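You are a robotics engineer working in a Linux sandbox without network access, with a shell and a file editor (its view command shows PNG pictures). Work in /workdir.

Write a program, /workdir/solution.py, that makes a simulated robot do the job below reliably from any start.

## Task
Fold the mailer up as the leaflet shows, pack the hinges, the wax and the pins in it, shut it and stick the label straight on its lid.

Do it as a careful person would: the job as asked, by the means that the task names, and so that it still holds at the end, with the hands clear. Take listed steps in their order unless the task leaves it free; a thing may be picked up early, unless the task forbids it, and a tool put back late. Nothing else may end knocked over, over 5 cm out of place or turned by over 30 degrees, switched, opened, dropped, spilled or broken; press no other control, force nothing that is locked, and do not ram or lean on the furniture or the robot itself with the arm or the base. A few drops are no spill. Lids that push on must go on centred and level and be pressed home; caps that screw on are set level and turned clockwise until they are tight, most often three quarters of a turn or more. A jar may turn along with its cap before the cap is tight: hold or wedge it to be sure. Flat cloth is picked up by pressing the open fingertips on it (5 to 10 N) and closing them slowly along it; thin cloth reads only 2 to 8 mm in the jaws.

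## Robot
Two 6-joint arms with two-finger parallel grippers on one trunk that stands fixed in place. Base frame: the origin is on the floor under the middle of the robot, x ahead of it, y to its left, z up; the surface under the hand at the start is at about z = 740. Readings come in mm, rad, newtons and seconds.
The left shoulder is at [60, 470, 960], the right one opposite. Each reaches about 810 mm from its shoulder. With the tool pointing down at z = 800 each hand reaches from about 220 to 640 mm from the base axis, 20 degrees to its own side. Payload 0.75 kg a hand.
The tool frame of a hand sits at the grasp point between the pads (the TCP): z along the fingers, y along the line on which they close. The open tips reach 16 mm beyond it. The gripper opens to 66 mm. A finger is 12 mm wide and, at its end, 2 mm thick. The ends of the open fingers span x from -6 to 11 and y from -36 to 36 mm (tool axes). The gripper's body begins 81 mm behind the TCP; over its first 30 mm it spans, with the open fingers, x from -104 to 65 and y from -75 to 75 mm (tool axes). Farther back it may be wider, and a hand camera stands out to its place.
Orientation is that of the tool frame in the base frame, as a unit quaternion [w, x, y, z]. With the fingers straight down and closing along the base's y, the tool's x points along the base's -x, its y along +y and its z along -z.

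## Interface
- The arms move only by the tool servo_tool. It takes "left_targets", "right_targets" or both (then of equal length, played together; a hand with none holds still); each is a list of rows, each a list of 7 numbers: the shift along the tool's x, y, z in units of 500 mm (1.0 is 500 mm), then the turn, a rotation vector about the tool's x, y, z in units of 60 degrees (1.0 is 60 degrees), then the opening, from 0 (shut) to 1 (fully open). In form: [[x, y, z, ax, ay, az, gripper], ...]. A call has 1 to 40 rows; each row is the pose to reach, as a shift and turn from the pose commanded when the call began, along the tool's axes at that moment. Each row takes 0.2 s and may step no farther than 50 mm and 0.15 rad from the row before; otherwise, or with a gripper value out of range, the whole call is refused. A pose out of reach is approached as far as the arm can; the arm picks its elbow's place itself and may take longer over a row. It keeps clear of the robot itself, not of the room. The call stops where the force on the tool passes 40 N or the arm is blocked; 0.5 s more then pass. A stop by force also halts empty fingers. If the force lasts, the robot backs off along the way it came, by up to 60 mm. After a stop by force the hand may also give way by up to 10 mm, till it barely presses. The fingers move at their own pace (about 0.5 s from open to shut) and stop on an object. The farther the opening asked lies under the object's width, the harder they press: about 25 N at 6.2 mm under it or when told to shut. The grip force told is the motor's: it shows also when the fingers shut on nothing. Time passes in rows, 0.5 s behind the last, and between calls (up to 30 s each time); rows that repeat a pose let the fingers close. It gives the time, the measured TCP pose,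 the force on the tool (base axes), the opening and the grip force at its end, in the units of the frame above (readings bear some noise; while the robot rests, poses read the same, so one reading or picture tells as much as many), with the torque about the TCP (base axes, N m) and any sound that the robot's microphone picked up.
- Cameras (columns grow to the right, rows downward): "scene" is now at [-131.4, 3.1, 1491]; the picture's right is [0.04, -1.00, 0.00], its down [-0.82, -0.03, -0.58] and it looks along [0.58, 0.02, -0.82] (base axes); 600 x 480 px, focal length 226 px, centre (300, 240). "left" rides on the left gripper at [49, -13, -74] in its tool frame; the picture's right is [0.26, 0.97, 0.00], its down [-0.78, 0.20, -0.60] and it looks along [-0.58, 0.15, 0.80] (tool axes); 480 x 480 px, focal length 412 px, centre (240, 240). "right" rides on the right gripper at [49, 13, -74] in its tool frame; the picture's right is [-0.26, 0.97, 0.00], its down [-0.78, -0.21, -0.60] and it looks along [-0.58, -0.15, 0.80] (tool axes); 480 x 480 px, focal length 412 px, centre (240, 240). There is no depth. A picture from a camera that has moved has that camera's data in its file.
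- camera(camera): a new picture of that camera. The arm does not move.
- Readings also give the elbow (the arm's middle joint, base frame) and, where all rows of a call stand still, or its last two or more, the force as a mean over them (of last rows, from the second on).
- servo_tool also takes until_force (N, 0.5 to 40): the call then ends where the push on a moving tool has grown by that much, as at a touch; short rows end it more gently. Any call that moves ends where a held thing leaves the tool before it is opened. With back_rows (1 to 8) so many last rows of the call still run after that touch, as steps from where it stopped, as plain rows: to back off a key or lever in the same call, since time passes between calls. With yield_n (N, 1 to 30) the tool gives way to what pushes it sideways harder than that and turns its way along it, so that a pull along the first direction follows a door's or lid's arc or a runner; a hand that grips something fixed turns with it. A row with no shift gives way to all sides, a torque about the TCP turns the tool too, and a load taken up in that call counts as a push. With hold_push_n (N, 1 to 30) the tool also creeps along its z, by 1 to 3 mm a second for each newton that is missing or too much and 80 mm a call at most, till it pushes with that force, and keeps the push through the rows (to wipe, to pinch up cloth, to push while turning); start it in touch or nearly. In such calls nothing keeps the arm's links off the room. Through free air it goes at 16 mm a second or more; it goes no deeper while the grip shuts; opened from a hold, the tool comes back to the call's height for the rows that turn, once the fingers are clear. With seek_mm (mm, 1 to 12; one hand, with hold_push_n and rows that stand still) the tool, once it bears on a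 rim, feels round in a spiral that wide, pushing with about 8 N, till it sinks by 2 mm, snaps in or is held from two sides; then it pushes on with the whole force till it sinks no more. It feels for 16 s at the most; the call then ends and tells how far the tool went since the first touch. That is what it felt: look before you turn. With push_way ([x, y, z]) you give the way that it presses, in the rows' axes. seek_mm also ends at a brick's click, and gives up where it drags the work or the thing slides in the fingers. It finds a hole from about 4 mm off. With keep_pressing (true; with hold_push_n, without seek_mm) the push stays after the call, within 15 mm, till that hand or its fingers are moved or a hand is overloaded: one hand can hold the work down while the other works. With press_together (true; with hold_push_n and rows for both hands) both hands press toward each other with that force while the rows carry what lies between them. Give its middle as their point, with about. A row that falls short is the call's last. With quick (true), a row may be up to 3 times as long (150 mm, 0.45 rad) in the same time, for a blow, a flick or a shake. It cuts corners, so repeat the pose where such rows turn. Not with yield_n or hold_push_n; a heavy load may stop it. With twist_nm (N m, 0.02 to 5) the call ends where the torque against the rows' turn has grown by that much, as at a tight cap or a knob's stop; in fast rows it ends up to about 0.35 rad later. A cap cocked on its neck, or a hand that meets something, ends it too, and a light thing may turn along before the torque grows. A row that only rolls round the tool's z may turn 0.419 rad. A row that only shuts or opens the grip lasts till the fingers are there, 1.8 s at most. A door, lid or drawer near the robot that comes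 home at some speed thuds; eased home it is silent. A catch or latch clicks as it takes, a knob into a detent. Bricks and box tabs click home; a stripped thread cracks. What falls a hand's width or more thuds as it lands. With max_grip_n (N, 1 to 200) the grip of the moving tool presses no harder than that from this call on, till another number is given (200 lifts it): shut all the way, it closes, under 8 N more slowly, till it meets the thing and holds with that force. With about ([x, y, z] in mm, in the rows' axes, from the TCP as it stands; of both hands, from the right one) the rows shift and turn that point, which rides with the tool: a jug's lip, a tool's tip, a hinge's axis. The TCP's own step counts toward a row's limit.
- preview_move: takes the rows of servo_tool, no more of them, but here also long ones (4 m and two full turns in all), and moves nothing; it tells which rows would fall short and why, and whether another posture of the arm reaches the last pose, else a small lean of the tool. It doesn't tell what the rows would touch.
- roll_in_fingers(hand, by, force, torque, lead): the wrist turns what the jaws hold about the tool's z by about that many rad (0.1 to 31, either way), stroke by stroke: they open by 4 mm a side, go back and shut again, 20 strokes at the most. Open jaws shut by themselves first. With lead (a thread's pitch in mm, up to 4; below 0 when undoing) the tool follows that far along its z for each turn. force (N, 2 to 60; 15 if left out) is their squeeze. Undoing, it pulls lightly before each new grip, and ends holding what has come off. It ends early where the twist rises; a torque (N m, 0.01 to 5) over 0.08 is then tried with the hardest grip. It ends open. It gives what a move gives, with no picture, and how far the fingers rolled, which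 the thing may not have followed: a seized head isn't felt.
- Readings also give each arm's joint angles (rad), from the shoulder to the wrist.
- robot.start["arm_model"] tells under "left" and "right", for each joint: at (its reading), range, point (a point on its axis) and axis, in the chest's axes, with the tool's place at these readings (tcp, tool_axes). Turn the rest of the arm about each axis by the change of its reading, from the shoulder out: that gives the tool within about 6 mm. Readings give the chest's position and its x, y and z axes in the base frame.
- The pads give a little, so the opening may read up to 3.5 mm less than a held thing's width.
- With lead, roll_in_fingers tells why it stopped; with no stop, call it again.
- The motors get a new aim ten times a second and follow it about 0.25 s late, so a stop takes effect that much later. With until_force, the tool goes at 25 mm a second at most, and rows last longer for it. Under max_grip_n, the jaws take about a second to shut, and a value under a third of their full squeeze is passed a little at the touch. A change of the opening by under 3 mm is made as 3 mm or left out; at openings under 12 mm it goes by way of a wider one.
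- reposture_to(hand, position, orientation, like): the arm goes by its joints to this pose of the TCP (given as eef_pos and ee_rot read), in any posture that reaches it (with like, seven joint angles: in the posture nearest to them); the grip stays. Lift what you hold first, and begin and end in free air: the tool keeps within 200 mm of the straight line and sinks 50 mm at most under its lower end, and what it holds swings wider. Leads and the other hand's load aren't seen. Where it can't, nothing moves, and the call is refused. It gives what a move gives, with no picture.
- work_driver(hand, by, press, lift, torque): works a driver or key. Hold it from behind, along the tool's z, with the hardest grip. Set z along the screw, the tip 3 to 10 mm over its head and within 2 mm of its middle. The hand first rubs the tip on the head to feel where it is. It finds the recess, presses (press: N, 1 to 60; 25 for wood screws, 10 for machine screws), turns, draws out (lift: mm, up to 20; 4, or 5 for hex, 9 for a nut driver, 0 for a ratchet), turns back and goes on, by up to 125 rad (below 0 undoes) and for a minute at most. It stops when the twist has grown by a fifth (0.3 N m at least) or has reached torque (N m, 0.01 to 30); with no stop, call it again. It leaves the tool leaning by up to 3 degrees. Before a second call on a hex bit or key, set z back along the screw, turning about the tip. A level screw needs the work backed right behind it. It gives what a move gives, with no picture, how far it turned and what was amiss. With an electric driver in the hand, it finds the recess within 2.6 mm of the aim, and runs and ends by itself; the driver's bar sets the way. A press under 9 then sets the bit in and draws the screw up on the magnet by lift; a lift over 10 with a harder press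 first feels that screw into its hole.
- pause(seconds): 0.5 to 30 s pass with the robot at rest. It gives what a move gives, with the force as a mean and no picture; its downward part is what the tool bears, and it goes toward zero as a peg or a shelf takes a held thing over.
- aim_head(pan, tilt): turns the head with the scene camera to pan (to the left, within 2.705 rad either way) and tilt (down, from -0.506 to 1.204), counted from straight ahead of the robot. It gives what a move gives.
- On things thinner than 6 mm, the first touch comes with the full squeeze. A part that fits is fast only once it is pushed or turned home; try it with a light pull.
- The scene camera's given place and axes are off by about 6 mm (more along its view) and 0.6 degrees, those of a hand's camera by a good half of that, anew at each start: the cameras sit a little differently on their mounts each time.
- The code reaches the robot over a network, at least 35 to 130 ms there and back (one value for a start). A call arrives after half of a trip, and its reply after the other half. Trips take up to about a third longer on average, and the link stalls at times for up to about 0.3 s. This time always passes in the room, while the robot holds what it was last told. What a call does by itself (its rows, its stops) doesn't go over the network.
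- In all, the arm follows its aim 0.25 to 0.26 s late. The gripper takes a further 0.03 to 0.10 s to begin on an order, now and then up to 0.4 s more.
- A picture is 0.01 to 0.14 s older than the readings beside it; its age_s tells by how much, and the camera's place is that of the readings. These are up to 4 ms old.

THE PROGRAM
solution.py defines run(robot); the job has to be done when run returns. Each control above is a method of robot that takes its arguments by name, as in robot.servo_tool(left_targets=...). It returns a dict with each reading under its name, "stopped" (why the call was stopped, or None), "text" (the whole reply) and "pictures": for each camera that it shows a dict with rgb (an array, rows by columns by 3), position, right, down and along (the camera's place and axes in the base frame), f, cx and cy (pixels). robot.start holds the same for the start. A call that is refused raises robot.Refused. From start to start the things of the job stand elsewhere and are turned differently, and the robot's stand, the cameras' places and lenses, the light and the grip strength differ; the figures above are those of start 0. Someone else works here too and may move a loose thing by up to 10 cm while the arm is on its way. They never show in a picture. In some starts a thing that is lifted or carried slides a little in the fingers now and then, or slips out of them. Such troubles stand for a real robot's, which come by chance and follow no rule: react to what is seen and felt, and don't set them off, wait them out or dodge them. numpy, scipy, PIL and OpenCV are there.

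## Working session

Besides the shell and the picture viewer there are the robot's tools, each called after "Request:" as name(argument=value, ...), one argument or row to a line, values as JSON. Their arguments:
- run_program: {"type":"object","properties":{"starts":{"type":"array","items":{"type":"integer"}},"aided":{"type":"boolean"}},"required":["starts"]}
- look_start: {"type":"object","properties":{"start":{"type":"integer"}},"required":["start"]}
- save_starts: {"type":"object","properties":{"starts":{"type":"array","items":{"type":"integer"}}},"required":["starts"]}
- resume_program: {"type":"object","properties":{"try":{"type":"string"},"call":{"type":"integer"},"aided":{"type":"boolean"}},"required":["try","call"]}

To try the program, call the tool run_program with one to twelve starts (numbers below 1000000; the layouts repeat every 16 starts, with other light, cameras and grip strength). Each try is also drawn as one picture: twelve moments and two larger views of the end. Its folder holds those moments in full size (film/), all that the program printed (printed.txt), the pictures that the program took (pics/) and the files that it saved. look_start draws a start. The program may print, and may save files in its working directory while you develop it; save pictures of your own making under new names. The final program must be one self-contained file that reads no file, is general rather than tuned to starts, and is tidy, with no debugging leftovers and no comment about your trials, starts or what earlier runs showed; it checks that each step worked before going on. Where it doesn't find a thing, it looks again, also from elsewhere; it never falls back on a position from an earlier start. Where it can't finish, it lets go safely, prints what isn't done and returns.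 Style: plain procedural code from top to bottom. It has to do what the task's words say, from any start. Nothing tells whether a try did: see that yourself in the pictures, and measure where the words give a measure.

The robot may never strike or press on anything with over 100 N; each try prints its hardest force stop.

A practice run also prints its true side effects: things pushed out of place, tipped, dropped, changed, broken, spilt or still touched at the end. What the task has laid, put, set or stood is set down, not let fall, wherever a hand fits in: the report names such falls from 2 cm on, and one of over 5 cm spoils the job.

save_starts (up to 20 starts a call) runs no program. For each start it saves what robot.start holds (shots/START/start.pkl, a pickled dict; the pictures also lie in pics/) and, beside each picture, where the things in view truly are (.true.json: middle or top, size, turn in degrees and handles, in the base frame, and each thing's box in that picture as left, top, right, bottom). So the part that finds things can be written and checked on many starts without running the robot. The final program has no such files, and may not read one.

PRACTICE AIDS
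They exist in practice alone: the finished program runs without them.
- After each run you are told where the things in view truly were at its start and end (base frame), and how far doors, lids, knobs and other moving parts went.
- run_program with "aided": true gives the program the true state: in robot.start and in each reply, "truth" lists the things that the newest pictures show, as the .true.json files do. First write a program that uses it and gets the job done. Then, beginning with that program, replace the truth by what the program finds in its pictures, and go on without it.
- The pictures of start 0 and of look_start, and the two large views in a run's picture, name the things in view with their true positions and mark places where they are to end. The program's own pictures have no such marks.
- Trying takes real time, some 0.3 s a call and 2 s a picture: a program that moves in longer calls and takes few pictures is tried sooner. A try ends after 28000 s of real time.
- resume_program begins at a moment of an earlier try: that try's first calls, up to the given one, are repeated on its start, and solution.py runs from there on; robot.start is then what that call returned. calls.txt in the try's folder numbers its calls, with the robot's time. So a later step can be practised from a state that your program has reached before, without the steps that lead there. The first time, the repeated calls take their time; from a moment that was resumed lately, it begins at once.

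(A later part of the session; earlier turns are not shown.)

```bash
cd /workdir; cat dev/p4_see.py dev/dbg.py
```

```text
PRIOR = {h: np.r_[np.radians([1, 0.7, 0.7, 3, 2, 4]), 5, 5, 3, np.radians([0.5] * 3), 2.5, 2.5, 4, np.radians([0.35] * 3)] for h in HANDS}
PRIOR['scene'] = np.r_[7, 7, 7, np.radians([0.6] * 3)]


def camera_pose(view, cal):
    if view['name'] == 'scene':
        return view['given'][0] + cal[:3], expm(cal[3:]) @ view['given'][1]
    p, R = true_fk(view['name'], view['joints'], cal)
    offset, axes = S['mount'][view['name']]
    return p + R @ (offset + cal[12:15]), R @ expm(cal[15:]) @ axes


def look(name):
    pic = S['robot'].camera(camera=name)['pictures'][name]
    rgb = cv2.GaussianBlur(np.asarray(pic['rgb'], np.float32), (0, 0), 0.7) + 4
    return prepared(dict(name=name, rgb=rgb, f=pic['f'], centre=np.array([pic['cx'], pic['cy']]) - 0.5,
                         given=(np.array(pic['position']), pic_axes(pic)), joints=joints(name) if name in HANDS else None))


def prepared(view):
    """Adds the camera's real pose, and each pixel's lightness, redness, blueness and brownness, counted from the table's own green."""
    view['eye'], view['axes'] = camera_pose(view, S['cal'][view['name']])
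    view['light'], tint = view['rgb'].mean(2), np.log(view['rgb'][..., ::2] / view['rgb'][..., 1:2])
    above = from_above(view, tint)[(np.abs(MAP_X - 480) < 200) & (np.abs(MAP_Y - 130) < 560) & (from_above(view, view['light']) > 70)]
    green = above[(above[:, 0] < -0.08) & (above[:, 1] < 0.12)]
    if len(green) > 150:
        S['green'][view['name']] = np.median(green, 0)
    view['red'], view['blue'] = np.moveaxis(tint - S['green'].get(view['name'], [-0.23, -0.05]), -1, 0)
    view['brown'] = 2 * view['red'] - view['blue']
    return view


def project(view, points):
    x = (points - view['eye']) @ view['axes']
    return x[..., :2] / np.maximum(x[..., 2:], 10) * view['f'] + view['centre']


def sample(image, pixels, outside=np.nan):
    return map_coordinates(image, [pixels[..., 1], pixels[..., 0]], order=1, cval=outside)


def seen_from(view, box):
    """The same view with its camera given in the mailer's own frame."""
    M = rot_z(box['yaw'])
    return dict(view, eye=M.T @ (view['eye'] - [box['x'], box['y'], 0]), axes=M.T @ view['axes'])


def card_mask(view, box):
    mask = np.zeros(view['red'].shape, np.uint8)
    for panel, shape in SHAPES.items():
        R, p = placed(panel, box)
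        for w in (-1.5, 0, 1.5):
            corners = project(view, np.c_[shape, np.full(len(shape), w)] @ R.T + p)
            cv2.fillPoly(mask, [np.round(np.clip(corners, -3000, 3000) * 16).astype(np.int32)], 1, shift=4)
    return mask


def silhouette(view, box):
    """Rim points that should stand out against the table: their numbers, the face that each is on, and the way out in the picture."""
    P, T, N = rims(box)
    x = project(view, P)
    t = project(view, P + T) - x
    n = t[:, ::-1] * [-1, 1] / (np.linalg.norm(t, axis=1, keepdims=True) + 1e-9)
    index, n = np.tile(np.arange(len(P)), 2), np.vstack([n, -n])
    face = 1.5 * np.sign(((project(view, P + N) - x)[index] * n).sum(1))[:, None]
    x = project(view, P[index] + face * N[index])
    mask = card_mask(view, box).astype(np.float32)
    free = sum(sample(mask, x + d * n, 1) for d in (2, 4)) < 0.1
    return index[free], face[free], n[free]


def find_edges(view, x, n, reach):
    """Along each way out, the place within reach where the brown card ends; and whether there is one, and light enough to tell."""
    steps = np.arange(-reach - 4, reach + 4.1, 0.5)
    line = x[:, None] + n[:, None] * steps[:, None]
    brown, light = sample(view['brown'], line), sample(view['light'], line)
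    inside, outside, lit = brown[:, :-16], brown[:, 16:], np.minimum(light[:, :-16], light[:, 16:]) > 50
    likely = (inside - outside > 0.33) & (inside > 0.55) & (inside < 1.65) & (outside < 0.62) & lit
    drop = np.where(likely, brown[:, 6:-10] - brown[:, 10:-6], 0)
    return x + n * steps[8 + drop.argmax(1)][:, None], drop.max(1) > 0.12, lit.any(1)


def fit_view(view, box, reaches, loose=()):
    """Moves the camera round the mailer, and turns the loose panels, till the outline lies on the picture's edges."""
    near, shape = seen_from(view, box), at_origin(box)
    for reach in reaches:
        index, face, n = silhouette(near, shape)
        P, _, N = rims(shape)
        target, found, lit = find_edges(near, project(near, P[index] + face * N[index]), n, reach)
        if found.sum() < 30:
            return None

        def changed(a):
            return (dict(near, eye=near['eye'] + a[:3], axes=expm(a[3:6] / 300) @ near['axes']),
                    dict(shape, **{panel: shape[panel] + da for panel, da in zip(loose, a[6:])}))

        def misses(a):
            moved, bent = changed(a)
            points, _, normals = rims(bent) if loose else (P, None, N)
            return np.r_[((project(moved, points[index] + face * normals[index]) - target) * n).sum(1)[found], a[:6] * 0.02, a[6:] * 0.2]

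        fit = least_squares(misses, np.zeros(6 + len(loose)), loss='cauchy', f_scale=max(reach / 5, 0.7), max_nfev=12)
        near, shape = changed(fit.x)
    good = (np.abs(fit.fun[:found.sum()]) < 1.5).sum()
    spread = np.linalg.inv(fit.jac.T @ fit.jac + 1e-6 * np.eye(len(fit.x)))
    return dict(name=view['name'], joints=view['joints'], given=view['given'], eye=near['eye'], axes=near['axes'], good=good, share=good / lit.sum(),
                weight=np.linalg.cholesky(np.linalg.inv(spread[:6, :6])).T / 5, angles={k: (shape[k], spread[6 + i, 6 + i] ** 0.5) for i, k in enumerate(loose)})


def disagreement(fit, cal, pose):
    eye, axes = camera_pose(fit, cal)
    M = rot_z(pose[2])
    return fit['weight'] @ np.r_[M.T @ (eye - [pose[0], pose[1], 0]) - fit['eye'], logm(M.T @ axes @ fit['axes'].T) * 300]


def adjust(learn):
    """Finds the mailer's place from the views of it; with learn, also the errors of arms and cameras from all views so far."""
    places, names = S['places'] if learn else S['places'][-1:], list(PRIOR) if learn else []
    cuts = np.cumsum([len(PRIOR[name]) for name in names], dtype=int)

    def unpack(x):
        *errors, poses = np.split(x, cuts)
        return dict(S['cal'], **{name: e * PRIOR[name] for name, e in zip(names, errors)}), poses.reshape(-1, 3) / [1, 1, 100], errors

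    def misses(x):
        cal, poses, errors = unpack(x)
        return np.concatenate([disagreement(fit, cal[fit['name']], pose) for place, pose in zip(places, poses) for fit in place['fits']] + errors)

    start = np.concatenate([S['cal'][name] / PRIOR[name] for name in names] + [place['pose'] * [1, 1, 100] for place in places])
    result = least_squares(misses, start, loss='soft_l1', max_nfev=15)
    S['cal'], poses, _ = unpack(result.x)
    for place, pose in zip(places, poses):
        place['pose'] = pose
    S['box'].update(x=poses[-1][0], y=poses[-1][1], yaw=poses[-1][2])
    return np.sqrt(np.mean(result.fun ** 2))


def new_place():
    S['places'] = [place for place in S['places'] if place['fits']] + [dict(pose=np.array([S['box'][k] for k in ('x', 'y', 'yaw')]), fits=[])]


CELL = 4.0
MAP_X, MAP_Y = np.meshgrid(np.arange(0, 1000, CELL), np.arange(-640, 840, CELL), indexing='ij')


def cells(points):
    """Column and row in the map of the table for points of the room."""
    return (np.asarray(points)[..., 1::-1] - [MAP_Y[0, 0], MAP_X[0, 0]]) / CELL


def from_above(view, image, height=0.0):
    pixels = project(view, np.dstack([MAP_X, MAP_Y, np.full(MAP_X.shape, TABLE + height)])).astype(np.float32)
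    return cv2.remap(image, pixels[..., 0], pixels[..., 1], cv2.INTER_LINEAR)


def table_and_card(view):
    """Maps of where the bare table and where brown card are seen."""
    red, blue, light = (from_above(view, image) for image in (view['red'], view['blue'], view['light']))
    return (np.abs(red) < 0.1) & (np.abs(blue) < 0.12) & (light > 50), (red > 0.18) & (red < 0.55) & (blue < -0.04) & (blue > -0.4) & (light > 50)


def disk(radius):
    return cv2.getStructuringElement(cv2.MORPH_ELLIPSE, (2 * radius + 1, 2 * radius + 1))


def footprint(points):
    """The map of the cells that lie within the outline of some points."""
    return cv2.fillConvexPoly(np.zeros(MAP_X.shape, np.uint8), cv2.convexHull(np.round(cells(points)).astype(np.int32)), 1)


def map_things(view):
    """Maps the table top, and how high the things round the mailer stand: small boxes, the dark label feeder, tall things."""
    table, card = table_and_card(view)
    _, blobs, stats, _ = cv2.connectedComponentsWithStats(cv2.morphologyEx(table.astype(np.uint8), cv2.MORPH_OPEN, disk(3)))
    green = np.isin(blobs, 1 + np.flatnonzero(stats[1:, 4] * CELL ** 2 > 60000))
    S['table'] = footprint(np.c_[MAP_X[green], MAP_Y[green]])
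    small = sum((footprint(item_corners(*item)) for item in S['items'].values() if not in_mailer(item)), 0 * S['table'])
    known = (cv2.dilate(shadow(view, S['box']), disk(3)) > 0) | (cv2.dilate(small, disk(7)) > 0) | (card & (MAP_X < 720))
    things = ~table & ~known & (cv2.erode(S['table'], disk(4)) > 0) & (np.abs(MAP_Y) < 720)
    count, blobs, stats, _ = cv2.connectedComponentsWithStats(cv2.morphologyEx(things.astype(np.uint8), cv2.MORPH_OPEN, disk(2)))
    light, heights = from_above(view, view['light']), np.zeros(count, np.float32)
    for k in range(1, count):
        area, dark = stats[k, 4] * CELL ** 2, np.mean(light[blobs == k] < 0.8 * np.median(light[table]))
        heights[k] = 0 if area < 900 else 76 if area > 12000 and dark > 0.4 else 300 if MAP_X[blobs == k].max() > 760 else 26
    S['heights'] = cv2.dilate(np.maximum(heights[blobs], 26 * small.astype(np.float32)), disk(2))
    S['bulk'] = np.maximum(S['heights'], cv2.dilate(S['heights'] * (S['heights'] > 40), disk(5)))
    S['free'] = cv2.morphologyEx(table.astype(np.uint8), cv2.MORPH_CLOSE, disk(2)) * (S['heights'] == 0)


def shadow(view, box):
    """The map of the table that the mailer hides from the camera."""
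    mask, eye = np.zeros(MAP_X.shape, np.uint8), view['eye']
    for panel, shape in SHAPES.items():
        R, p = placed(panel, box)
        rays = np.c_[shape, np.zeros(len(shape))] @ R.T + p - eye
        cv2.fillPoly(mask, [np.round(cells(eye + rays * (TABLE - eye[2]) / np.minimum(rays[:, 2:], -30)) * 16).astype(np.int32)], 1, shift=4)
    return mask


def spot_mailer(view, turns, within=130):
    """The place and turn, among those given, at which the mailer's outline covers most card and least table."""
    table, card = table_and_card(view)
    picture, best = card.astype(np.float32) - table, (-np.inf,)
    for yaw in turns:
        box = dict(S['box'], yaw=yaw)
        stamp = shadow(view, box).astype(np.float32)
        stamp = 2 * stamp - cv2.dilate(stamp, np.ones((9, 9)))
        x, y, w, h = cv2.boundingRect((stamp != 0).astype(np.uint8))
        scores = cv2.matchTemplate(picture, stamp[y:y + h, x:x + w], cv2.TM_CCORR)
        row, column = (np.indices(scores.shape) - [[[y]], [[x]]]) * CELL
        k = np.unravel_index(np.where(np.hypot(row, column) < within, scores, -np.inf).argmax(), scores.shape)
        best = max(best, (scores[k] / np.abs(stamp).sum(), box['x'] + row[k], box['y'] + column[k], yaw))
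    return best


ITEMS = {'wax': (85, 36, 20), 'hinges': (88, 44, 26), 'pins': (60, 40, 24)}


def item_corners(place, size):
    """The corners of a small box that stands at (x, y, yaw, height of its foot)."""
    return np.array([(a, b, c) for c in (1, 0) for a in (-0.5, 0.5) for b in (-0.5, 0.5)]) * size @ rot_z(place[2]).T + [place[0], place[1], TABLE + place[3]]


def in_box_frame(points):
    M, origin = placed('floor')
    return (points - origin) @ M


def in_mailer(item):
    return S['box']['outer+'] > 60 and (np.abs(in_box_frame(item_corners(*item).mean(0))[:2]) < [92, 54]).all()


def item_tint(view, name):
    """Above 0 where a pixel has the colour of the orange, the blue or the green box."""
    red, blue = view['red'], view['blue']
    return {'wax': red - blue - 0.8, 'hinges': blue - red - 0.55, 'pins': 3 * np.minimum(-red, -blue) - 0.25}[name] * (view['light'] > 28)


def item_mask(view, name, reach=22):
    """What lies within the largest group of patches of a small box's colour; its white band and print split the colour up."""
    colour = cv2.morphologyEx((item_tint(view, name) > 0).astype(np.uint8), cv2.MORPH_OPEN, disk(2))
    groups = cv2.connectedComponents(cv2.dilate(colour, disk(reach)))[1] * colour
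    if not groups.any():
        return colour
    pixels = np.argwhere(groups == np.bincount(groups[groups > 0]).argmax())[:, ::-1]
    return cv2.fillConvexPoly(0 * colour, cv2.convexHull(pixels.astype(np.int32)), 1)


def item_in(view, name):
    """A small box as a picture from above shows it, lying flat or on its side, and how many pixels its outline misses by."""
    pixels = np.argwhere(item_mask(view, name))[:, ::-1]
    if len(pixels) < 1000:
        return None, np.inf
    ways, (length, width, height) = rot_z(np.arange(0, 6.28, 0.15))[:, :2, 0], ITEMS[name]
    extent, ray = (pixels @ ways.T).max(0) + 0.5, view['axes'] @ [*(pixels.mean(0) - view['centre']) / view['f'], 1]
    x, y, _ = view['eye'] + ray * (TABLE + height - view['eye'][2]) / ray[2]
    foot = 3.0 * in_mailer(((x, y, 0, 0), ITEMS[name]))
    fits = [(least_squares(lambda a: (project(view, item_corners((*a, foot), size)) @ ways.T).max(0) - extent, [x, y, yaw], x_scale=[1, 1, 0.03], loss='soft_l1'), size)
            for size in ((length, width, height), (length, height, width)) for yaw in (0, 1, 2)]
    fit, size = min(fits, key=lambda option: option[0].cost * (1 if option[1][2] == height else 2))
    return (np.r_[fit.x, foot], size), np.abs(fit.fun).mean()


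def item_spots(view, name):
    """The places on the table where the scene camera shows most of a small box's colour."""
    score = cv2.GaussianBlur(from_above(view, np.clip(item_tint(view, name) + 0.05, 0, 0.3) * (view['light'] > 28), 15), (0, 0), 5)
    score, spots = score * S['table'] * (MAP_X < 740) * (MAP_Y > -120), []
    for _ in range(2):
        spots.append(np.array([MAP_X.flat[score.argmax()], MAP_Y.flat[score.argmax()]]))
        score = score * (np.hypot(MAP_X - spots[-1][0], MAP_Y - spots[-1][1]) > 120)
    return spots


import pickle, time, traceback
np.set_printoptions(precision=1, suppress=True, linewidth=250)
NAMES = {'front wall': 'front', 'back wall': 'back', 'lid': 'lid', 'tuck flap': 'tuck'}
for a_, b_ in (('left ', '-'), ('right ', '+')):
    NAMES.update({a_ + k: v + b_ for k, v in {'front ear': 'front ear', 'back ear': 'back ear', 'outer wall': 'outer', 'wall top': 'top', 'inner wall': 'inner', 'lid wing': 'wing'}.items()})
D = dict(depth=0, t0=time.time(), peek=True, sync=True, nv=0)
def log(*a):
    with open('log.txt', 'a') as f: print('%4d' % getattr(S.get('robot'), 'n', 0), ' ' * D['depth'], *a, file=f)
def note(reply):
    S.setdefault('T', {}).update({t['name']: t for t in reply.get('truth', [])})
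    if reply.get('truth'):
        S['fresh'] = {t['name'] for t in reply['truth']}; S.setdefault('age', {}).update({t['name']: getattr(S.get('robot'), 'n', 0) for t in reply['truth']})
def true_box():
    T = S.get('T', {}); box = dict(S['box'], **{k: T['mailer ' + n]['now'] for n, k in NAMES.items() if 'mailer ' + n in T})
    m, age = T.get('mailer'), S.get('age', {})
    if m and min(age.get('mailer %s wall top' % k, 0) for k in ('left', 'right')) > age.get('mailer', 0) and box['outer-'] > 80 and box['outer+'] > 80:
        a, b = (np.array(T['mailer %s wall top' % k]['centre'][:2]) for k in ('left', 'right'))
        m = dict(centre=(a + b) / 2, yaw=np.degrees(np.arctan2(*(b - a)[::-1])), tilt=0)
    if m: box.update(x=m['centre'][0], y=m['centre'][1], yaw=np.radians(m['yaw']), tilt=m['tilt'])
    return box
def fresh(k, within=6):
    return any(v == k and S['robot'].n - S.get('age', {}).get('mailer ' + n, -99) <= within for n, v in NAMES.items())
def sync():
    if D['sync']: S['box'].update({k: v for k, v in true_box().items() if k in PANELS and fresh(k)})
def truth(cam='scene'):
    S['robot'].camera(camera=cam)
SHORT = lambda k: k.replace('front ', 'f').replace('back ', 'b').replace('outer', 'o').replace('inner', 'i').replace('top', 't').replace('wing', 'w').replace('ear', 'e')
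def state(b=None):
    t = b is None; b = b or true_box()
    return '(%.0f %.0f %.0f%s) ' % (b['x'], b['y'], np.degrees(wrap(b['yaw'])), ' t%d' % b['tilt'] if b.get('tilt') else '') + ' '.join('%s%s%.0f' % (SHORT(k), ':' if not t or fresh(k) else '?', b[k]) for k in PANELS if abs(b[k]) > 3.5 and not (k[-1] in '+-' and k[:4] != 'wing' and b['outer' + k[-1]] > 85 and b['inner' + k[-1]] > 84 and k[:5] != 'inner'))
def brief(h, tag='', pt=TIP):
    p, R = aimed(h); M = rot_z(S['box']['yaw'])
    log(tag, h[0], 'e', np.round(M.T @ (where(h, pt) - p - R @ pt)).astype(int), 'F', np.round(M.T @ np.array(S['reply'][h + '_force'])).astype(int), 'g', round(S['reply'][h + '_gripper_width']), round(S['reply'][h + '_gripper_force']), state())
class Counted:
    def __init__(self, robot, n): self.robot, self.n, self.start, self.Refused = robot, n, robot.start, robot.Refused
    def __getattr__(self, name):
        def call(**k):
            try: r = getattr(self.robot, name)(**k)
            except self.Refused as e: log('REFUSED', e); raise
            self.n += 1
            note(r)
            if name == 'camera': D['raw'] = r['pictures'][k['camera']]['rgb']
            snd = [x for x in r['text'].split('\n') if 'sound' in x or 'click' in x or 'heard' in x or 'short by' in x]
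            if snd or r.get('stopped'): log('!', r.get('stopped'), str(snd)[:160])
            return r
        return call
def mark(name):
    pickle.dump((S['robot'].n, {k: v for k, v in S.items() if k not in ('robot', 'reply', 'heights', 'bulk', 'table', 'free')}, {k: S[k].astype(np.int16) for k in ('heights', 'bulk', 'table', 'free') if k in S}), __import__('gzip').open('mark_%d.pkl' % S['robot'].n, 'wb'))
def restore(robot, run, n):
    import glob, gzip
    n, s, m = pickle.load(gzip.open(glob.glob('/workdir/runs/%s*/mark_%d.pkl' % (run, n))[0], 'rb'))
    S.setdefault('green', {}); S.update(s, robot=Counted(robot, n), reply=getattr(robot, 'start', None)); S.update({k: v.astype(np.float32 if k in ('heights', 'bulk') else np.uint8) for k, v in m.items()})
def lab():
    L = S['T'].get('label'); b = true_box()
    return L and ('label' + '?' * ('label' not in S['fresh']), rot_z(-b['yaw']) @ (np.array(L['centre']) - [b['x'], b['y'], TABLE]), round(wrap(L['yaw'] - np.degrees(b['yaw']), 360)), L['tilt'])
def hook(name, before=None, after=None, nest=True):
    f = globals()[name]
    def g(*a, **k):
        if before: before(*a, **k)
        D['depth'] += nest
        try: r = f(*a, **k)
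        except (Failed, Bumped) as e: log('X', name, e); raise
        finally: D['depth'] -= nest
        if after: after(r, *a, **k)
        return r
    globals()[name] = g
def _step(name):
    def before(*a, **k): mark(name); log(name.upper(), *[x for x in a if isinstance(x, (str, list))], 't=%d' % (time.time() - D['t0']))
    hook(name, before)
for n_ in 'calibrate clear_table pinch_up fold_back fold_front fold_ear square_up roll_side pack fold_wing fold_tuck tuck_in press_lid stick_label press_label back_out'.split(): _step(n_)
def _look(view, name): view['raw'] = D.get('raw')
hook('look', after=_look)
def _premeasure(views): D['prior'] = dict(S['box'])
def _measured(ok, views):
    b, box = true_box(), S['box']; D['nv'] += 1
    keep = [dict({k: v[k] for k in ('name', 'f', 'centre', 'given', 'joints', 'eye', 'axes')}, jpg=cv2.imencode('.jpg', np.asarray(v['raw'], np.uint8), [cv2.IMWRITE_JPEG_QUALITY, 95])[1]) for v in views]
    pickle.dump(dict(views=keep, prior=D['prior'], true=b, fresh=[k for k in PANELS if fresh(k)], cal=S['cal'], mount=S['mount'], items=S['items'], got=dict(box)), open('views_%04d.pkl' % S['robot'].n, 'wb'))
    off = ' '.join('%s%+.0f' % (SHORT(k), box[k] - b[k]) for k in PANELS if fresh(k) and abs(box[k] - b[k]) > 5)
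    log('seen' if ok else 'UNSEEN', views[0]['name'][0], np.array([box['x'] - b['x'], box['y'] - b['y'], np.degrees(wrap(box['yaw'] - b['yaw']))]), [round(float(f['share']), 1) for f in S['places'][-1]['fits']], state() if S.get('T') else state(box), off and '| ' + off)
hook('measure', _premeasure, _measured)
hook('route', after=lambda r, *a: log('route', len(r), r[-1] * [1, 1, 57.3]))
hook('plan_slide', after=lambda r, path, f: (D.update(slid=r[1][0][4]), log('slide', r[0], '%d/%d' % (len(r[1]), len(path)), path[len(r[1]) - 1] * [1, 1, 57.3])))
def _lift(h, *a):
    tip = D.pop('slid', None)
    if tip is not None:
        p, R = aimed(h); log('  end', where(h, tip) - p - R @ tip, np.degrees(logm(true_fk(h, joints(h))[1] @ R.T)), S['push'][h], S['reply'][h + '_force'])
hook('lift_off', _lift)
hook('choose', after=lambda r, job: log('by', r[0], '%.2f' % job_strain(job, here())[0]))
hook('adjust', after=lambda r, learn: D.update(misfit=r) if learn else None)
hook('calibrate', after=lambda r, h: log('cal %.2f' % D['misfit'], [sum(f['name'] == h for f in p['fits']) for p in S['places']], np.degrees(S['cal'][h][:6]), S['cal'][h][6:9], S['cal'][h][12:15]), nest=False)
def _item(r, name):
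    t = S['T'].get(name); log('item', name, r[0][:2], r[1][2], t and (r[0][:2] - t['centre'][:2], round(wrap(np.degrees(r[0][2]) - t['yaw'], 180)), t['foot_top_z'], t['tilt']), in_box_frame(item_corners(*r)).mean(0)[:2] if in_mailer(r) else '')
hook('find_item', after=_item)
hook('item_in', after=lambda r, view, name: r[1] > 2.5 and log('item?', name, round(r[1], 1)))
hook('shift_item', lambda name, item, grasp, target: log('shift', name, '%.2f %.2f' % (ease(grasp), ease(target)), target[0]))
hook('jaws', after=lambda r, h, w, *a: w == 0 and log('grip', h[0], r, S['reply'][h + '_gripper_force']))
def _stroke(r, h, points, *a):
    if D['peek'] and S.get('T'): truth()
    brief(h, 'stroke %.0fN' % np.linalg.norm(S['push'][h]), points[-1][4])
hook('stroke', after=_stroke)
def _label(r):
    L = S['T'].get('label'); log('label', S['label'] * [1, 1, 57.3], L and (S['label'][:2] - L['centre'][:2], round(wrap(np.degrees(S['label'][2]) - L['yaw'], 360), 1)), len(S['label_grips']))
hook('find_label', after=_label)
hook('peel_label', lambda grip: log('peel', grip, S['label_grips'][grip]))
hook('label_error', after=lambda r, c: log('label off', rot_z(-S['box']['yaw']) @ r[0], round(r[1], 1), lab()))
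hook('snap', after=lambda r, *a: r[1] < 0.6 and log('snap share', r[1]))
_run, _begin = run, begin
def begin(robot):
    _begin(robot); note(robot.start)
def run(robot):
    try: _run(Counted(robot, 0))
    except Exception: log(traceback.format_exc()); raise
    log('END t=%d' % (time.time() - D['t0']), state() if S.get('T') else '', lab() if S.get('T') else '')
```

```bash
cd /workdir; cat dev/p9_pack.py dev/p91_label.py; cat dev/lg.sh dev/mk.sh; cat dev/f7.py; cat dev/t1.py
```

```text
SLOTS = {'wax': 0, 'hinges': -45, 'pins': 46}


def item_searches(name):
    """Where to look for a small box: where it was last, where the scene camera shows its colour, in the mailer, then all over."""
    if name in S['items']:
        yield S['items'][name][0][:2]
    for h in HANDS:
        park(h)
    yield from item_spots(look('scene'), name)
    yield here()[0, :2]
    yield from (np.array([x, y]) for y in (430, 580, 280, 130) for x in (320, 450, 580))


def find_item(name):
    """Finds a small box by the left hand's camera from straight above it."""
    park('right')
    for target in item_searches(name):
        for _ in range(3):
            item, miss = item_in(look_down('left', np.r_[target, TABLE + 20], 260), name)
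            if item is None:
                break
            if miss < 2.5 and np.linalg.norm(item[0][:2] - target) < 45:
                S['items'][name] = item
                return item
            target = item[0][:2]
    raise Failed('the %s cannot be found' % name)


def grasp_at(place, size, R):
    """The fingertips round a small box, with the tool turned by R in the box's own frame."""
    return at([*place[:2], TABLE + place[3] + size[2] - 12], rot_z(place[2]) @ R, grip=(size[1] + 18) / 66)


def ease(*points):
    return max(strain('left', np.array([p, p + 70 * UP]), np.array([R, R]), heights=False) for p, R, *_ in points)


def low_over(size):
    """A rule for travel that carries a small box no higher than the things on the way ask for."""
    heights, points = S['heights'].copy(), rims(S['box'])[0]
    column, row = np.round(cells(points)).astype(int).T
    np.maximum.at(heights, (row, column), points[:, 2] - TABLE)
    heights = cv2.dilate(np.maximum(heights, 26), disk(10))
    parts = np.vstack([BODY, [(x, y, 30 + size[2] - 26) for x in (-40, 0, 40) for y in (-20, 20)]])
    return lambda p, R: (TABLE + 16 + height_at(p + parts @ R.T, heights) - (p + parts @ R.T)[:, 2]).max()


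def shift_item(name, item, grasp, target):
    """Takes a small box from one way point to another. Where it has been moved or is lost on the way, the hand just rises."""
    h, size = 'left', item[1]
    travel(h, shifted(grasp, 45 * UP))
    settle(h)
    view, top = look(h), item_corners(*item)[:4]
    inside = project(view, np.vstack([top.mean(0), 0.6 * top.mean(0) + 0.4 * top]))
    if np.nanmean(sample(item_mask(view, name, 50).astype(np.float32), inside)) < 0.7:
        return
    move(h, grasp, step=10)
    settle(h)
    if abs(jaws(h, 0, 12) - size[1]) < 6:
        target = with_grip(target, 0)
        travel(h, shifted(target, 62 * UP), lift=low_over(size))
        for height in (28, 0):
            settle(h)
            if S['reply'][h + '_gripper_width'] > size[1] - 8:
                move(h, shifted(target, height * UP), step=7)
        S['items'][name] = np.r_[where(h)[:2], item[0][2] + np.arctan2(*(target[1] @ grasp[1].T)[1::-1, 0]), 0], size
    jaws(h, size[1] + 5)
    move(h, at(where(h) + 75 * UP, aimed(h)[1]), step=10)


def set_aside(name, item):
    """Sets a small box down on a free spot at the left, if there is one."""
    for h in HANDS:
        park(h)
    map_things(look('scene'))
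    reach, (place, size) = np.hypot(MAP_X - 60, MAP_Y - 470), item
    free = (cv2.erode(S['free'] * S['table'], disk(15)) > 0) & (reach > 270) & (reach < 520) & (MAP_Y > 480)
    if free.any():
        k = np.where(free, np.minimum(MAP_Y, 640) - 0.4 * np.abs(MAP_X - 400), -np.inf).argmax()
        turns = [(rot_z(half) @ turn([0, 1, 0], pitch) @ DOWN, abs(pitch) / 100) for half in (0, np.pi) for pitch in (0, -15, 15, -30, 30)]
        R, _ = min(turns, key=lambda option: max(ease(grasp_at(place, size, option[0])), 0.5) + option[1])
        targets = [(grasp_at((MAP_X.flat[k], MAP_Y.flat[k], yaw, 0), size, R), abs(np.sin(yaw)) / 2) for yaw in np.radians(range(0, 360, 15))]
        target, _ = min(targets, key=lambda option: max(ease(option[0]), 0.6) + option[1] + 9 * (ease(option[0]) > 0.95))
        if ease(grasp_at(place, size, R), target) < 1:
            shift_item(name, item, grasp_at(place, size, R), target)


def clear_table():
    """Sets the small boxes that lie near the blank farther left, so that it has room to turn."""
    for name in ITEMS:
        find_item(name)
    for name in sorted(ITEMS, key=lambda name: -S['items'][name][0][1]):
        for _ in range(3):
            if S['items'][name][0][1] < 470:
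                set_aside(name, S['items'][name])
                find_item(name)


def slot_ways(name, size):
    """A small box in the jaws, set down across the mailer's floor."""
    return [[at([SLOTS[name], 2, size[2] - 10], lean(-90, elevation, roll), grip=0)] for elevation, roll in ((90, 0), (80, 0), (70, 0), (70, 180))]


def pack_job():
    return [[sum(ways, []) for ways in zip(*[slot_ways(name, ITEMS[name]) for name in SLOTS])], 'left']


def packed(name):
    corners = in_box_frame(item_corners(*S['items'][name]))
    return abs(corners[:, 0].mean() - SLOTS[name]) < 10 and np.abs(corners[:, 1]).max() < 55


def pack(name):
    """Puts a small box into its slot, and looks whether it lies there."""
    for tries in range(6):
        place, size = item = find_item(name)
        if packed(name):
            return
        if tries:
            locate('left')
        bring([pack_job()], [wing_job('-'), wing_job('+'), tuck_job(), shut_job(), label_job()])
        pairs = [(grasp_at(place, size, rot_z(half) @ way[0][1]), room(way)[0]) for way in slot_ways(name, size) for half in (-np.pi / 2, np.pi / 2)]
        try:
            grasp, target = min(pairs, key=lambda pair: ease(*pair))
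            park('right')
            shift_item(name, item, grasp, target) if ease(grasp) < 1 else set_aside(name, item)
        except (Bumped, S['robot'].Refused):
            back_out()
    raise Failed('the %s could not be packed' % name)


LABEL = np.array([(-45, -35, 0), (45, -35, 0), (45, 35, 0), (-45, 35, 0)], float)
LABEL_SPOT = np.array([20, 1.75, 56.5])


def snap(view, image, corners, spread, reaches):
    """Shifts and turns the corners of a convex thing till its outline lies where the image falls off. Also gives the share of the outline found."""
    middle, x = corners.mean(0), np.zeros(6)

    def moved(x):
        return middle + (corners - middle) @ expm(x[3:] * np.radians(spread[3:])).T + x[:3] * spread[:3]

    for reach in reaches:
        ends = cv2.convexHull(project(view, moved(x)).astype(np.float32), returnPoints=False).ravel()
        a, b, t = np.repeat(ends, 16), np.repeat(np.roll(ends, -1), 16), np.tile(np.linspace(0.08, 0.92, 16), len(ends))[:, None]

        def outline(x):
            pixels = project(view, moved(x))
            return pixels[a] + t * (pixels[b] - pixels[a]), pixels[b] - pixels[a]

        points, along = outline(x)
        n, steps = along[:, ::-1] * [1, -1] / np.linalg.norm(along, axis=1, keepdims=True), np.arange(-reach - 1.5, reach + 1.6, 0.5)
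        line = sample(image, points[:, None] + n[:, None] * steps[:, None])
        drop = np.nan_to_num(line[:, :-6] - line[:, 6:])
        target, found = points + n * steps[3 + drop.argmax(1)][:, None], drop.max(1) > 0.15
        fit = least_squares(lambda x: np.r_[((outline(x)[0] - target) * n).sum(1)[found], x], x, loss='cauchy', f_scale=max(reach / 5, 0.7), max_nfev=20)
        x = fit.x
    return moved(x), (np.abs(fit.fun[:-6]) < 1.5).sum() / len(a)


def whiteness(view, radius=9):
    """How light the darkest colour is, with print closed over."""
    return cv2.morphologyEx(np.log(view['rgb'].min(2)), cv2.MORPH_CLOSE, disk(radius))


def peel_way(azimuth, roll, corner, first, last):
    """The jaws take a free corner of the label and turn it back over the feeder's edge, since it only peels at a wide angle."""
    stages = [(a, a, 7 + a / 50) for a in np.linspace(first, last, 7)] + [(last, 116, 15), (last, 116, 24), (70, 105, 60), (55, 95, 100)]
    way = [at([corner, -11 - radius * np.cos(np.radians(a)), 72 + radius * np.sin(np.radians(a))], lean(azimuth, 0, roll, -tilt), grip=0) for tilt, a, radius in stages]
    return [backed(way[0], 35)] + way


def lay_way(azimuth, roll, corner):
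    """The label in the jaws slopes down to its far edge, and lies flat once the fingertips are near the lid."""
    return [at(LABEL_SPOT + [corner, -18, lift], lean(azimuth, 0, roll, -22), grip=0) for lift in (52, 8)]


def label_grips():
    """The ways in which the right hand can peel the label off the feeder, with their prices."""
    grips, bulk, S['bulk'] = {}, S['bulk'], 0 * S['bulk']
    for azimuth in range(-150, -29, 15):
        for roll in ROLLS:
            for corner in (-35, 35):
                for first, last in ((28, 110), (42, 110), (28, 97), (42, 97)):
                    way, grip = peel_way(azimuth, roll, corner, first, last), (azimuth, roll, corner)
                    worst = strain_at('right', way, S['label'][None])[0]
                    if worst < 0.95 and (azimuth + 90) * corner > -1200:
                        grips[grip] = min(grips.get(grip, (9,)), (max(worst, 0.5) + (110 - last) / 25 + first / 200 + abs(azimuth + 90) / 300, first, last))
    S['bulk'] = bulk
    best = min(grips.values(), default=(0,))[0]
    return {grip: price for grip, price in grips.items() if price[0] < best + 0.45}


def rub_ways():
    """The shut fingertips on the label: first on its middle, then at its corners."""
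    poses = [(azimuth, elevation, roll) for azimuth in (90, 110, 70, 130, 50) for elevation in (62, 74) for roll in ROLLS]
    return [sum(hold_ways([(*LABEL_SPOT[:2] + place, azimuth, elevation, [roll]) for place in [(0, 12), *LABEL[:, :2]]], 0, 56), []) for azimuth, elevation, roll in poses]


def lid_holds():
    return hold_ways([(-62, -15, azimuth, elevation, ROLLS) for azimuth in (-90, -115, -140) for elevation in (58, 70)], 0, 56)


def label_job():
    return [[lay_way(*grip) for grip in S['label_grips']], rub_ways(), 'right']


def white_patch(view, height, near, within):
    """The place and the turn (give or take a half turn) of the label-sized white patch that lies at a height near a point."""
    white = from_above(view, whiteness(view, 1 if view['name'] == 'scene' else 9), height)
    white = np.where(np.hypot(MAP_X - near[0], MAP_Y - near[1]) < within, white, 0)
    count, blobs, stats, middles = cv2.connectedComponentsWithStats(cv2.morphologyEx((white > white.max() - 0.25).astype(np.uint8), cv2.MORPH_OPEN, disk(1)))
    for k in sorted(range(1, count), key=lambda k: abs(stats[k, 4] * CELL ** 2 - 6300)):
        (x, y), (a, b), angle = cv2.minAreaRect(np.c_[MAP_X[blobs == k], MAP_Y[blobs == k]].astype(np.float32))
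        if 65 < max(a, b) < 115 and 45 < min(a, b) < 90:
            return np.array([x, y, np.radians(angle + 90 * (a < b))])


def find_label():
    """Where the label lies on its feeder; the dark feeder tells which edge is the free one."""
    for h in HANDS:
        park(h)
    rough = white_patch(look('scene'), 75, (420, -260), 230)
    for target in ([] if rough is None else [rough[:2]] * 2) + [(x, y) for y in (-230, -330) for x in (420, 320, 520)]:
        view = look_down('right', np.r_[target, TABLE + 75], 230)
        place = white_patch(view, 75, target, 130)
        if place is not None:
            sides = [np.nanmean(sample(view['light'], project(view, np.array([(u, v, 75) for u in (-30, 0, 30)]) @ rot_z(place[2]).T + [*place[:2], TABLE]))) for v in (-50, 50)]
            corners = LABEL @ rot_z(place[2] + np.pi * (sides[0] < sides[1])).T + [*place[:2], TABLE + 75]
            corners, share = snap(view, whiteness(view), corners, np.array([20, 20, 3, 0.5, 0.5, 15]), (14, 7, 3))
            along = corners[1] + corners[2] - corners[0] - corners[3]
            if share > 0.5:
                S['label'] = np.r_[corners.mean(0)[:2], np.arctan2(along[1], along[0])]
                S['label_grips'] = label_grips()
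                return
    raise Failed('the label cannot be found on its feeder')


def peel_label(grip):
    h, (_, first, last) = 'right', S['label_grips'][grip]
    points = room(peel_way(*grip, first, last), dict(zip(('x', 'y', 'yaw'), S['label'])))
    travel(h, with_grip(points[0], first * 0.7))
    settle(h)
    move(h, with_grip(points[1], first * 0.7), step=6)
    settle(h)
    jaws(h, 0)
    move(h, *points[2:], step=5)


def refit(view):
    """Corrects the mailer's place from one close view."""
    new_place()
    add_fit(fit_view(view, S['box'], (8, 4, 3)), 30, 0.3)


def label_on_lid(lift=0.0):
    M, origin = placed('floor')
    return origin + (LABEL + LABEL_SPOT + lift * UP) @ M.T


def label_error(corners):
    """How far a flat label's middle is from its spot on the lid, and by what angle it is askew."""
    M, origin = placed('floor')
    along = M.T @ (corners[1] + corners[2] - corners[0] - corners[3])
    return (corners.mean(0) - origin - M @ LABEL_SPOT) * [1, 1, 0], np.degrees(np.arctan2(along[1], along[0]))


def lay_label(grip):
    """The right hand lays the label on the lid and steers it straight under the left hand's camera; the left fingertips then tack it."""
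    h, g, (azimuth, roll, corner) = 'right', 'left', grip
    above, down = room(lay_way(*grip))
    travel(h, shifted(above, 30 * UP), above)
    settle(h)
    look_down(g, room([at(LABEL_SPOT + [0, 20, 5], DOWN, np.zeros(3))])[0][0], 240)
    held = (LABEL - [corner, -18, 0]) @ lean(azimuth, 0, roll) + TIP
    for k in range(9):
        view, (p, R) = look(g), true_fk(h, joints(h))
        refit(view)
        corners, share = snap(view, whiteness(view), p + held @ R.T, np.array([6, 6, 3, 8, 8, 10]), (30, 16, 8, 4, 3))
        if share < 0.4:
            return False
        held, tip = (corners - p) @ R, where(h)
        flat = tip + (corners - tip) @ expm(np.cross(unit(np.cross(corners[1] - corners[0], corners[3] - corners[0])), UP)).T
        off, skew = label_error(flat)
        if k > 1 and np.linalg.norm(off) < 4 and abs(skew) < 0.7:
            break
        straight, middle, (p, R) = turn(UP, -skew), flat.mean(0), aimed(h)
        goal = middle - off + straight @ (tip - middle)
        goal[2] = (down[0] + down[1] @ TIP)[2]
        move(h, *[at(goal + lift * UP, straight @ R) for lift in ((30, 0) if k == 0 else (0,))], step=4)
        settle(h)
        if k == 0:
            held = (label_on_lid(4) - aimed(h)[0]) @ aimed(h)[1]
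    press_on(g, room(min(rub_ways(), key=lambda way: strain_at(g, way, here())[0]))[0], 10)
    jaws(h, 8)
    p, R = aimed(h)
    move(h, at(p - 45 * R[:, 2], R, np.zeros(3)), step=5)
    lift_off(g)
    park(h)
    return True


def press_label():
    """Presses the label on with the fingertips, spot by spot from the middle outward; strokes would drag the light box along."""
    h, way, holder = choose([rub_ways(), lid_holds()])
    (M, origin), (_, R, _, _, tip) = placed('floor'), room(way)[0]

    def over(u, v, lift=0, force=0):
        return at(origin + M @ (LABEL_SPOT + [u, v, lift]), R, tip, 0, -force * UP)

    press_on(other(h), room(holder)[0])
    travel(h, over(0, 0, 10))
    settle(h)
    for u in sorted(np.linspace(-39, 39, 9), key=abs):
        move(h, over(u, -31, 9), step=15)
        settle(h)
        dabs = [over(u, v, lift, force) for v in np.linspace(-33, 29, 9) for lift, force in ((8, 0), (0, 4), (0, 7), (0, 7), (8, 0))]
        move(h, *dabs[:-1], step=12)
        move(h, over(u, 31, 10))
    lift_off(h)
    lift_off(other(h))
    park(other(h))


def label_seen():
    """How far the label on the lid is off its spot and askew, or None if it isn't there."""
    view = look_down('left', label_on_lid().mean(0), 260)
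    refit(view)
    corners, share = snap(view, whiteness(view), label_on_lid(-1), np.array([15, 15, 1.5, 1, 1, 10]), (30, 16, 8, 4, 3))
    return label_error(corners) if share > 0.5 else None


def stick_label():
    for _ in range(4):
        try:
            find_label()
            bring([label_job()])
            grip = min(S['label_grips'], key=lambda grip: S['label_grips'][grip][0] + max(strain_at('right', lay_way(*grip), here())[0], 0.5) ** 3)
            peel_label(grip)
            lay_label(grip)
        except (Bumped, S['robot'].Refused):
            back_out()
        park('right')
        if label_seen() is not None:
            press_label()
            return
    raise Failed('the label could not be laid on the lid')
# lg.sh run from [n]
awk -v a=${2:-0} '$1+0>=a || $1 !~ /^[0-9]+$/' /workdir/runs/$1/log.txt | grep -v -e '  item ' -e ' X ' -e 'BACK_OUT' | sed 's/the force on the tool passed its limit at//; s/(the readings are from after the stop); the commanded pose is now the measured one//; s/stopped in //; s/  */ /g' | cut -c1-${4:-150} | head -${3:-200}
cd /workdir/dev; cat p[0-9]*_*.py dbg.py ${1:-t1.py} > ../solution.py
exec(open('off.py').read())
np.set_printoptions(precision=2)
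def feats(h, q):
    R = fk(h, q)[1]; J = jacobian(h, q)
    # weight at the TCP, its moments along tool axes, weight at elbow
    cols = [-J[2] / 1000] + [J[3:].T @ np.cross(R[:, i], -UP) * 0.1 for i in range(3)]
    e = np.zeros(6); e[1] = (rot_y(q[1]) @ [59.55, 0, 300])[0] / 1000
    return np.degrees(np.array(cols + [e]).T / STIFFNESS[:, None])
for kind in (0, 1):
  for h in HANDS:
    A, b, who = [], [], []
    for n, f in enumerate(sorted(glob.glob('/workdir/runs/106_*/fr.pkl'))):
        for x in pickle.load(open(f, 'rb')):
            if x[0] == h and x[1] == kind:
                F = feats(h, x[3])
                for j in range(6):
                    if abs(x[4][j]) > 0.99: A.append(np.r_[-x[4][j] * np.eye(6)[j], np.eye(6)[j], F[j]]); b.append(np.degrees(x[3][j] - x[2][j])); who.append(j)
    A, b, who = map(np.array, (A, b, who))
    for m in (12, 17):
        r = least_squares(lambda c: np.r_[A[:, :m] @ c - b, c * 0.01], np.zeros(m), loss='soft_l1', f_scale=0.05); res = r.fun[:len(b)]
        print(kind, h[0], r.x[:6], r.x[6:12], r.x[12:], np.array([np.median(abs(res[who == j])) for j in range(6)]))
def run(robot):
    begin(robot); S['box'] = dict({panel: 0.0 for panel in PANELS}, x=400.0, y=0.0, yaw=0.0)
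    find_in_scene(180, 400); data = []
    for h in HANDS:
        S['box'].update(x=400., y=60. * SIDE[h])
        R = np.array([lean(*x) for x in S['dice'].uniform((-180, 25, -180), (180, 90, 180), (3000, 3))]); p = S['dice'].uniform((250, -60, 900), (560, 450, 960), (3000, 3)) * [1, SIDE[h], 1]
        ok = strain(h, p[:, None], R[:, None]) < 0.9; p, R = p[ok], R[ok]
        for k in range(18):
            travel(h, at(p[k], R[k], np.zeros(3), 1))
            data.append((h, 0, ik(h, *S['sent'][h], S['aim'][h]), joints(h), S['way'][h], S['reply'][h + '_force'], S['aim'][h]))
            for j in range(2):
                d = S['dice'].normal(size=6) * 0.04
                play({h: [(S['aim'][h] + d * t, 1.0, np.zeros(3), np.zeros(6)) for t in (0.33, 0.67, 1)]})
                data.append((h, 1, ik(h, *S['sent'][h], S['aim'][h]), joints(h), S['way'][h], S['reply'][h + '_force'], S['aim'][h]))
            if k % 3 == 0:
                wait(1); data.append((h, 2, ik(h, *S['sent'][h], S['aim'][h]), joints(h), S['way'][h], S['reply'][h + '_force'], S['aim'][h]))
        park(h)
    pickle.dump(data, open('fr.pkl', 'wb'))
```

```bash
cd /workdir; for s in 7 0 9; do echo == $s; grep -E 't=[0-9]+' runs/101_start$s/log.txt | cut -c1-90 | head -40; tail -3 runs/101_start$s/calls.txt; done; ls -la --time-style=full-iso runs | tail -40 | cut -c30-
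```

```text
== 7
   0  CALIBRATE left t=0
  34  CLEAR_TABLE t=74
 180  CALIBRATE right t=286
 223  PINCH_UP ['tuck', 'front', 'inner-', 'inner+'] t=381
 244  PINCH_UP ['tuck', 'front', 'inner-', 'inner+'] t=425
 252  BACK_OUT t=444
 262  PINCH_UP ['tuck', 'inner-', 'inner+'] t=462
 271  BACK_OUT t=481
 281  PINCH_UP ['tuck', 'inner-', 'inner+'] t=501
 290  BACK_OUT t=518
 299  PINCH_UP ['tuck', 'inner-', 'inner+'] t=537
 310  BACK_OUT t=564
 320  PINCH_UP ['tuck', 'inner-'] t=586
 365   BACK_OUT t=713
 409  BACK_OUT t=817
 418  PINCH_UP ['tuck', 'inner-'] t=833
 430  BACK_OUT t=857
 440  PINCH_UP ['inner-'] t=875
 491  BACK_OUT t=982
 501  PINCH_UP ['tuck'] t=1000
 519  FOLD_BACK ['back'] t=1034
 576  FOLD_BACK ['back'] t=1197
 605  FOLD_BACK ['back'] t=1294
 635  FOLD_BACK ['back'] t=1393
 665  BACK_OUT t=1488
 669  END t=1496 (386 60 -6) front:16 lid:8 tuck:49 i-:20 i+?26 ('label', array([  68.6, -
667 1939.9 s servo_tool
668 1948.5 s servo_tool
669 1951.1 s servo_tool
== 0
   0  CALIBRATE left t=0
  36  CLEAR_TABLE t=73
 129  CALIBRATE right t=203
 171  PINCH_UP ['tuck', 'front', 'inner-', 'inner+'] t=297
 194  BACK_OUT t=353
 204  PINCH_UP ['front', 'inner-', 'inner+'] t=373
 213   BACK_OUT t=393
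 253   BACK_OUT t=490
 277   BACK_OUT t=545
 294   BACK_OUT t=588
 312   BACK_OUT t=629
 331  BACK_OUT t=670
 341  PINCH_UP ['front', 'inner+'] t=691
 349   BACK_OUT t=713
 373   BACK_OUT t=770
 445  BACK_OUT t=925
 455  PINCH_UP ['front'] t=943
 464  BACK_OUT t=962
 474  FOLD_BACK ['back'] t=980
 508   BACK_OUT t=1066
 580  FOLD_FRONT ['front'] t=1252
 617   BACK_OUT t=1344
 675  FOLD_FRONT ['front'] t=1491
 686  BACK_OUT t=1523
 700  FOLD_FRONT ['front'] t=1561
 736  FOLD_FRONT ['front'] t=1680
 758  BACK_OUT t=1758
 760  END t=1764 (503 105 -47) front:47 back:82 lid:-39 tuck:13 be-:-40 i-:16 be+?-40 i+?1
758 2200.3 s camera
759 2209.1 s servo_tool
760 2209.9 s servo_tool
== 9
   0  CALIBRATE left t=0
  37  CLEAR_TABLE t=77
  94  CALIBRATE right t=152
 137  PINCH_UP ['tuck', 'front', 'inner-', 'inner+'] t=238
 150  PINCH_UP ['front', 'inner-', 'inner+'] t=268
 158   BACK_OUT t=285
 192   BACK_OUT t=354
 224   BACK_OUT t=425
 301  BACK_OUT t=601
 310  PINCH_UP ['front', 'inner+'] t=620
 319   BACK_OUT t=641
 375  PINCH_UP ['front'] t=769
 395  BACK_OUT t=806
 405  PINCH_UP ['front'] t=823
 413  BACK_OUT t=836
 422  PINCH_UP ['front'] t=852
 431  BACK_OUT t=872
 441  FOLD_BACK ['back'] t=890
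 476   BACK_OUT t=972
 495   BACK_OUT t=1008
 551  BACK_OUT t=1150
 565  FOLD_FRONT ['front'] t=1178
 588   BACK_OUT t=1234
 609  BACK_OUT t=1284
 629  FOLD_FRONT ['front'] t=1336
 676  FOLD_FRONT ['front'] t=1462
 712  FOLD_FRONT ['front'] t=1571
 746  BACK_OUT t=1682
 750  END t=1692 (476 114 -56) front:49 back:63 lid:-8 tuck:15 be-:-6 i-:9 be+:-6 i+:19 ('
748 2182.1 s servo_tool
749 2190.7 s servo_tool
750 2194.5 s servo_tool
96 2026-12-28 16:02:19.703069398 +0000 084_start7
96 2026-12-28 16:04:39.835075308 +0000 085_start7
96 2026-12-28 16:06:36.991080250 +0000 086_start7
96 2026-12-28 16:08:13.955084339 +0000 087_start7
96 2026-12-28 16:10:10.383089250 +0000 088_start7
96 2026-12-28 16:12:11.435094356 +0000 089_start7
96 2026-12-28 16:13:35.995097922 +0000 090_start7
96 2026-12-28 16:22:29.951120444 +0000 091_start7
96 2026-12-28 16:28:52.567136582 +0000 092_start7
96 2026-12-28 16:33:48.107149047 +0000 093_start7
96 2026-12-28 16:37:48.211159175 +0000 094_start7
96 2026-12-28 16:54:05.119200379 +0000 095_start7
96 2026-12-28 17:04:16.335226159 +0000 096_start7
96 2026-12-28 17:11:31.799244526 +0000 097_start7
96 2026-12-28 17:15:31.935254655 +0000 098_start0
96 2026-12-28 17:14:01.975250860 +0000 098_start11
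96 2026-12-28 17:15:13.587253881 +0000 098_start2
96 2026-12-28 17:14:03.327250917 +0000 098_start8
96 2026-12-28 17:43:39.007325813 +0000 100_start0
96 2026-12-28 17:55:50.927356684 +0000 100_start13
96 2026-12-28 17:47:26.439335405 +0000 100_start2
96 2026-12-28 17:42:42.659323436 +0000 100_start7
96 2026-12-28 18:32:09.479448571 +0000 101_start0
96 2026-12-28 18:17:28.463411412 +0000 101_start13
96 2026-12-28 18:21:16.763421041 +0000 101_start2
96 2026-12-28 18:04:57.067379719 +0000 101_start4
96 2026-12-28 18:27:38.711437151 +0000 101_start7
96 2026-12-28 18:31:09.639446047 +0000 101_start9
96 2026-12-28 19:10:15.343544985 +0000 102_start0
96 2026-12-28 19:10:06.059544594 +0000 102_start13
96 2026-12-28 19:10:01.075544384 +0000 102_start2
96 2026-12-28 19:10:18.735545128 +0000 102_start7
96 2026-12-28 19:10:18.207545106 +0000 102_start9
96 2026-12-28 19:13:27.635553096 +0000 103_start0
96 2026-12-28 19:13:20.395552790 +0000 103_start7
96 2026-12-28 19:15:55.087559315 +0000 104_start7
96 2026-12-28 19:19:13.843567698 +0000 105_start7
96 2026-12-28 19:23:56.427579617 +0000 106_start0
96 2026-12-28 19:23:51.051579391 +0000 106_start13
96 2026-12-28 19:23:55.139579563 +0000 106_start3
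```

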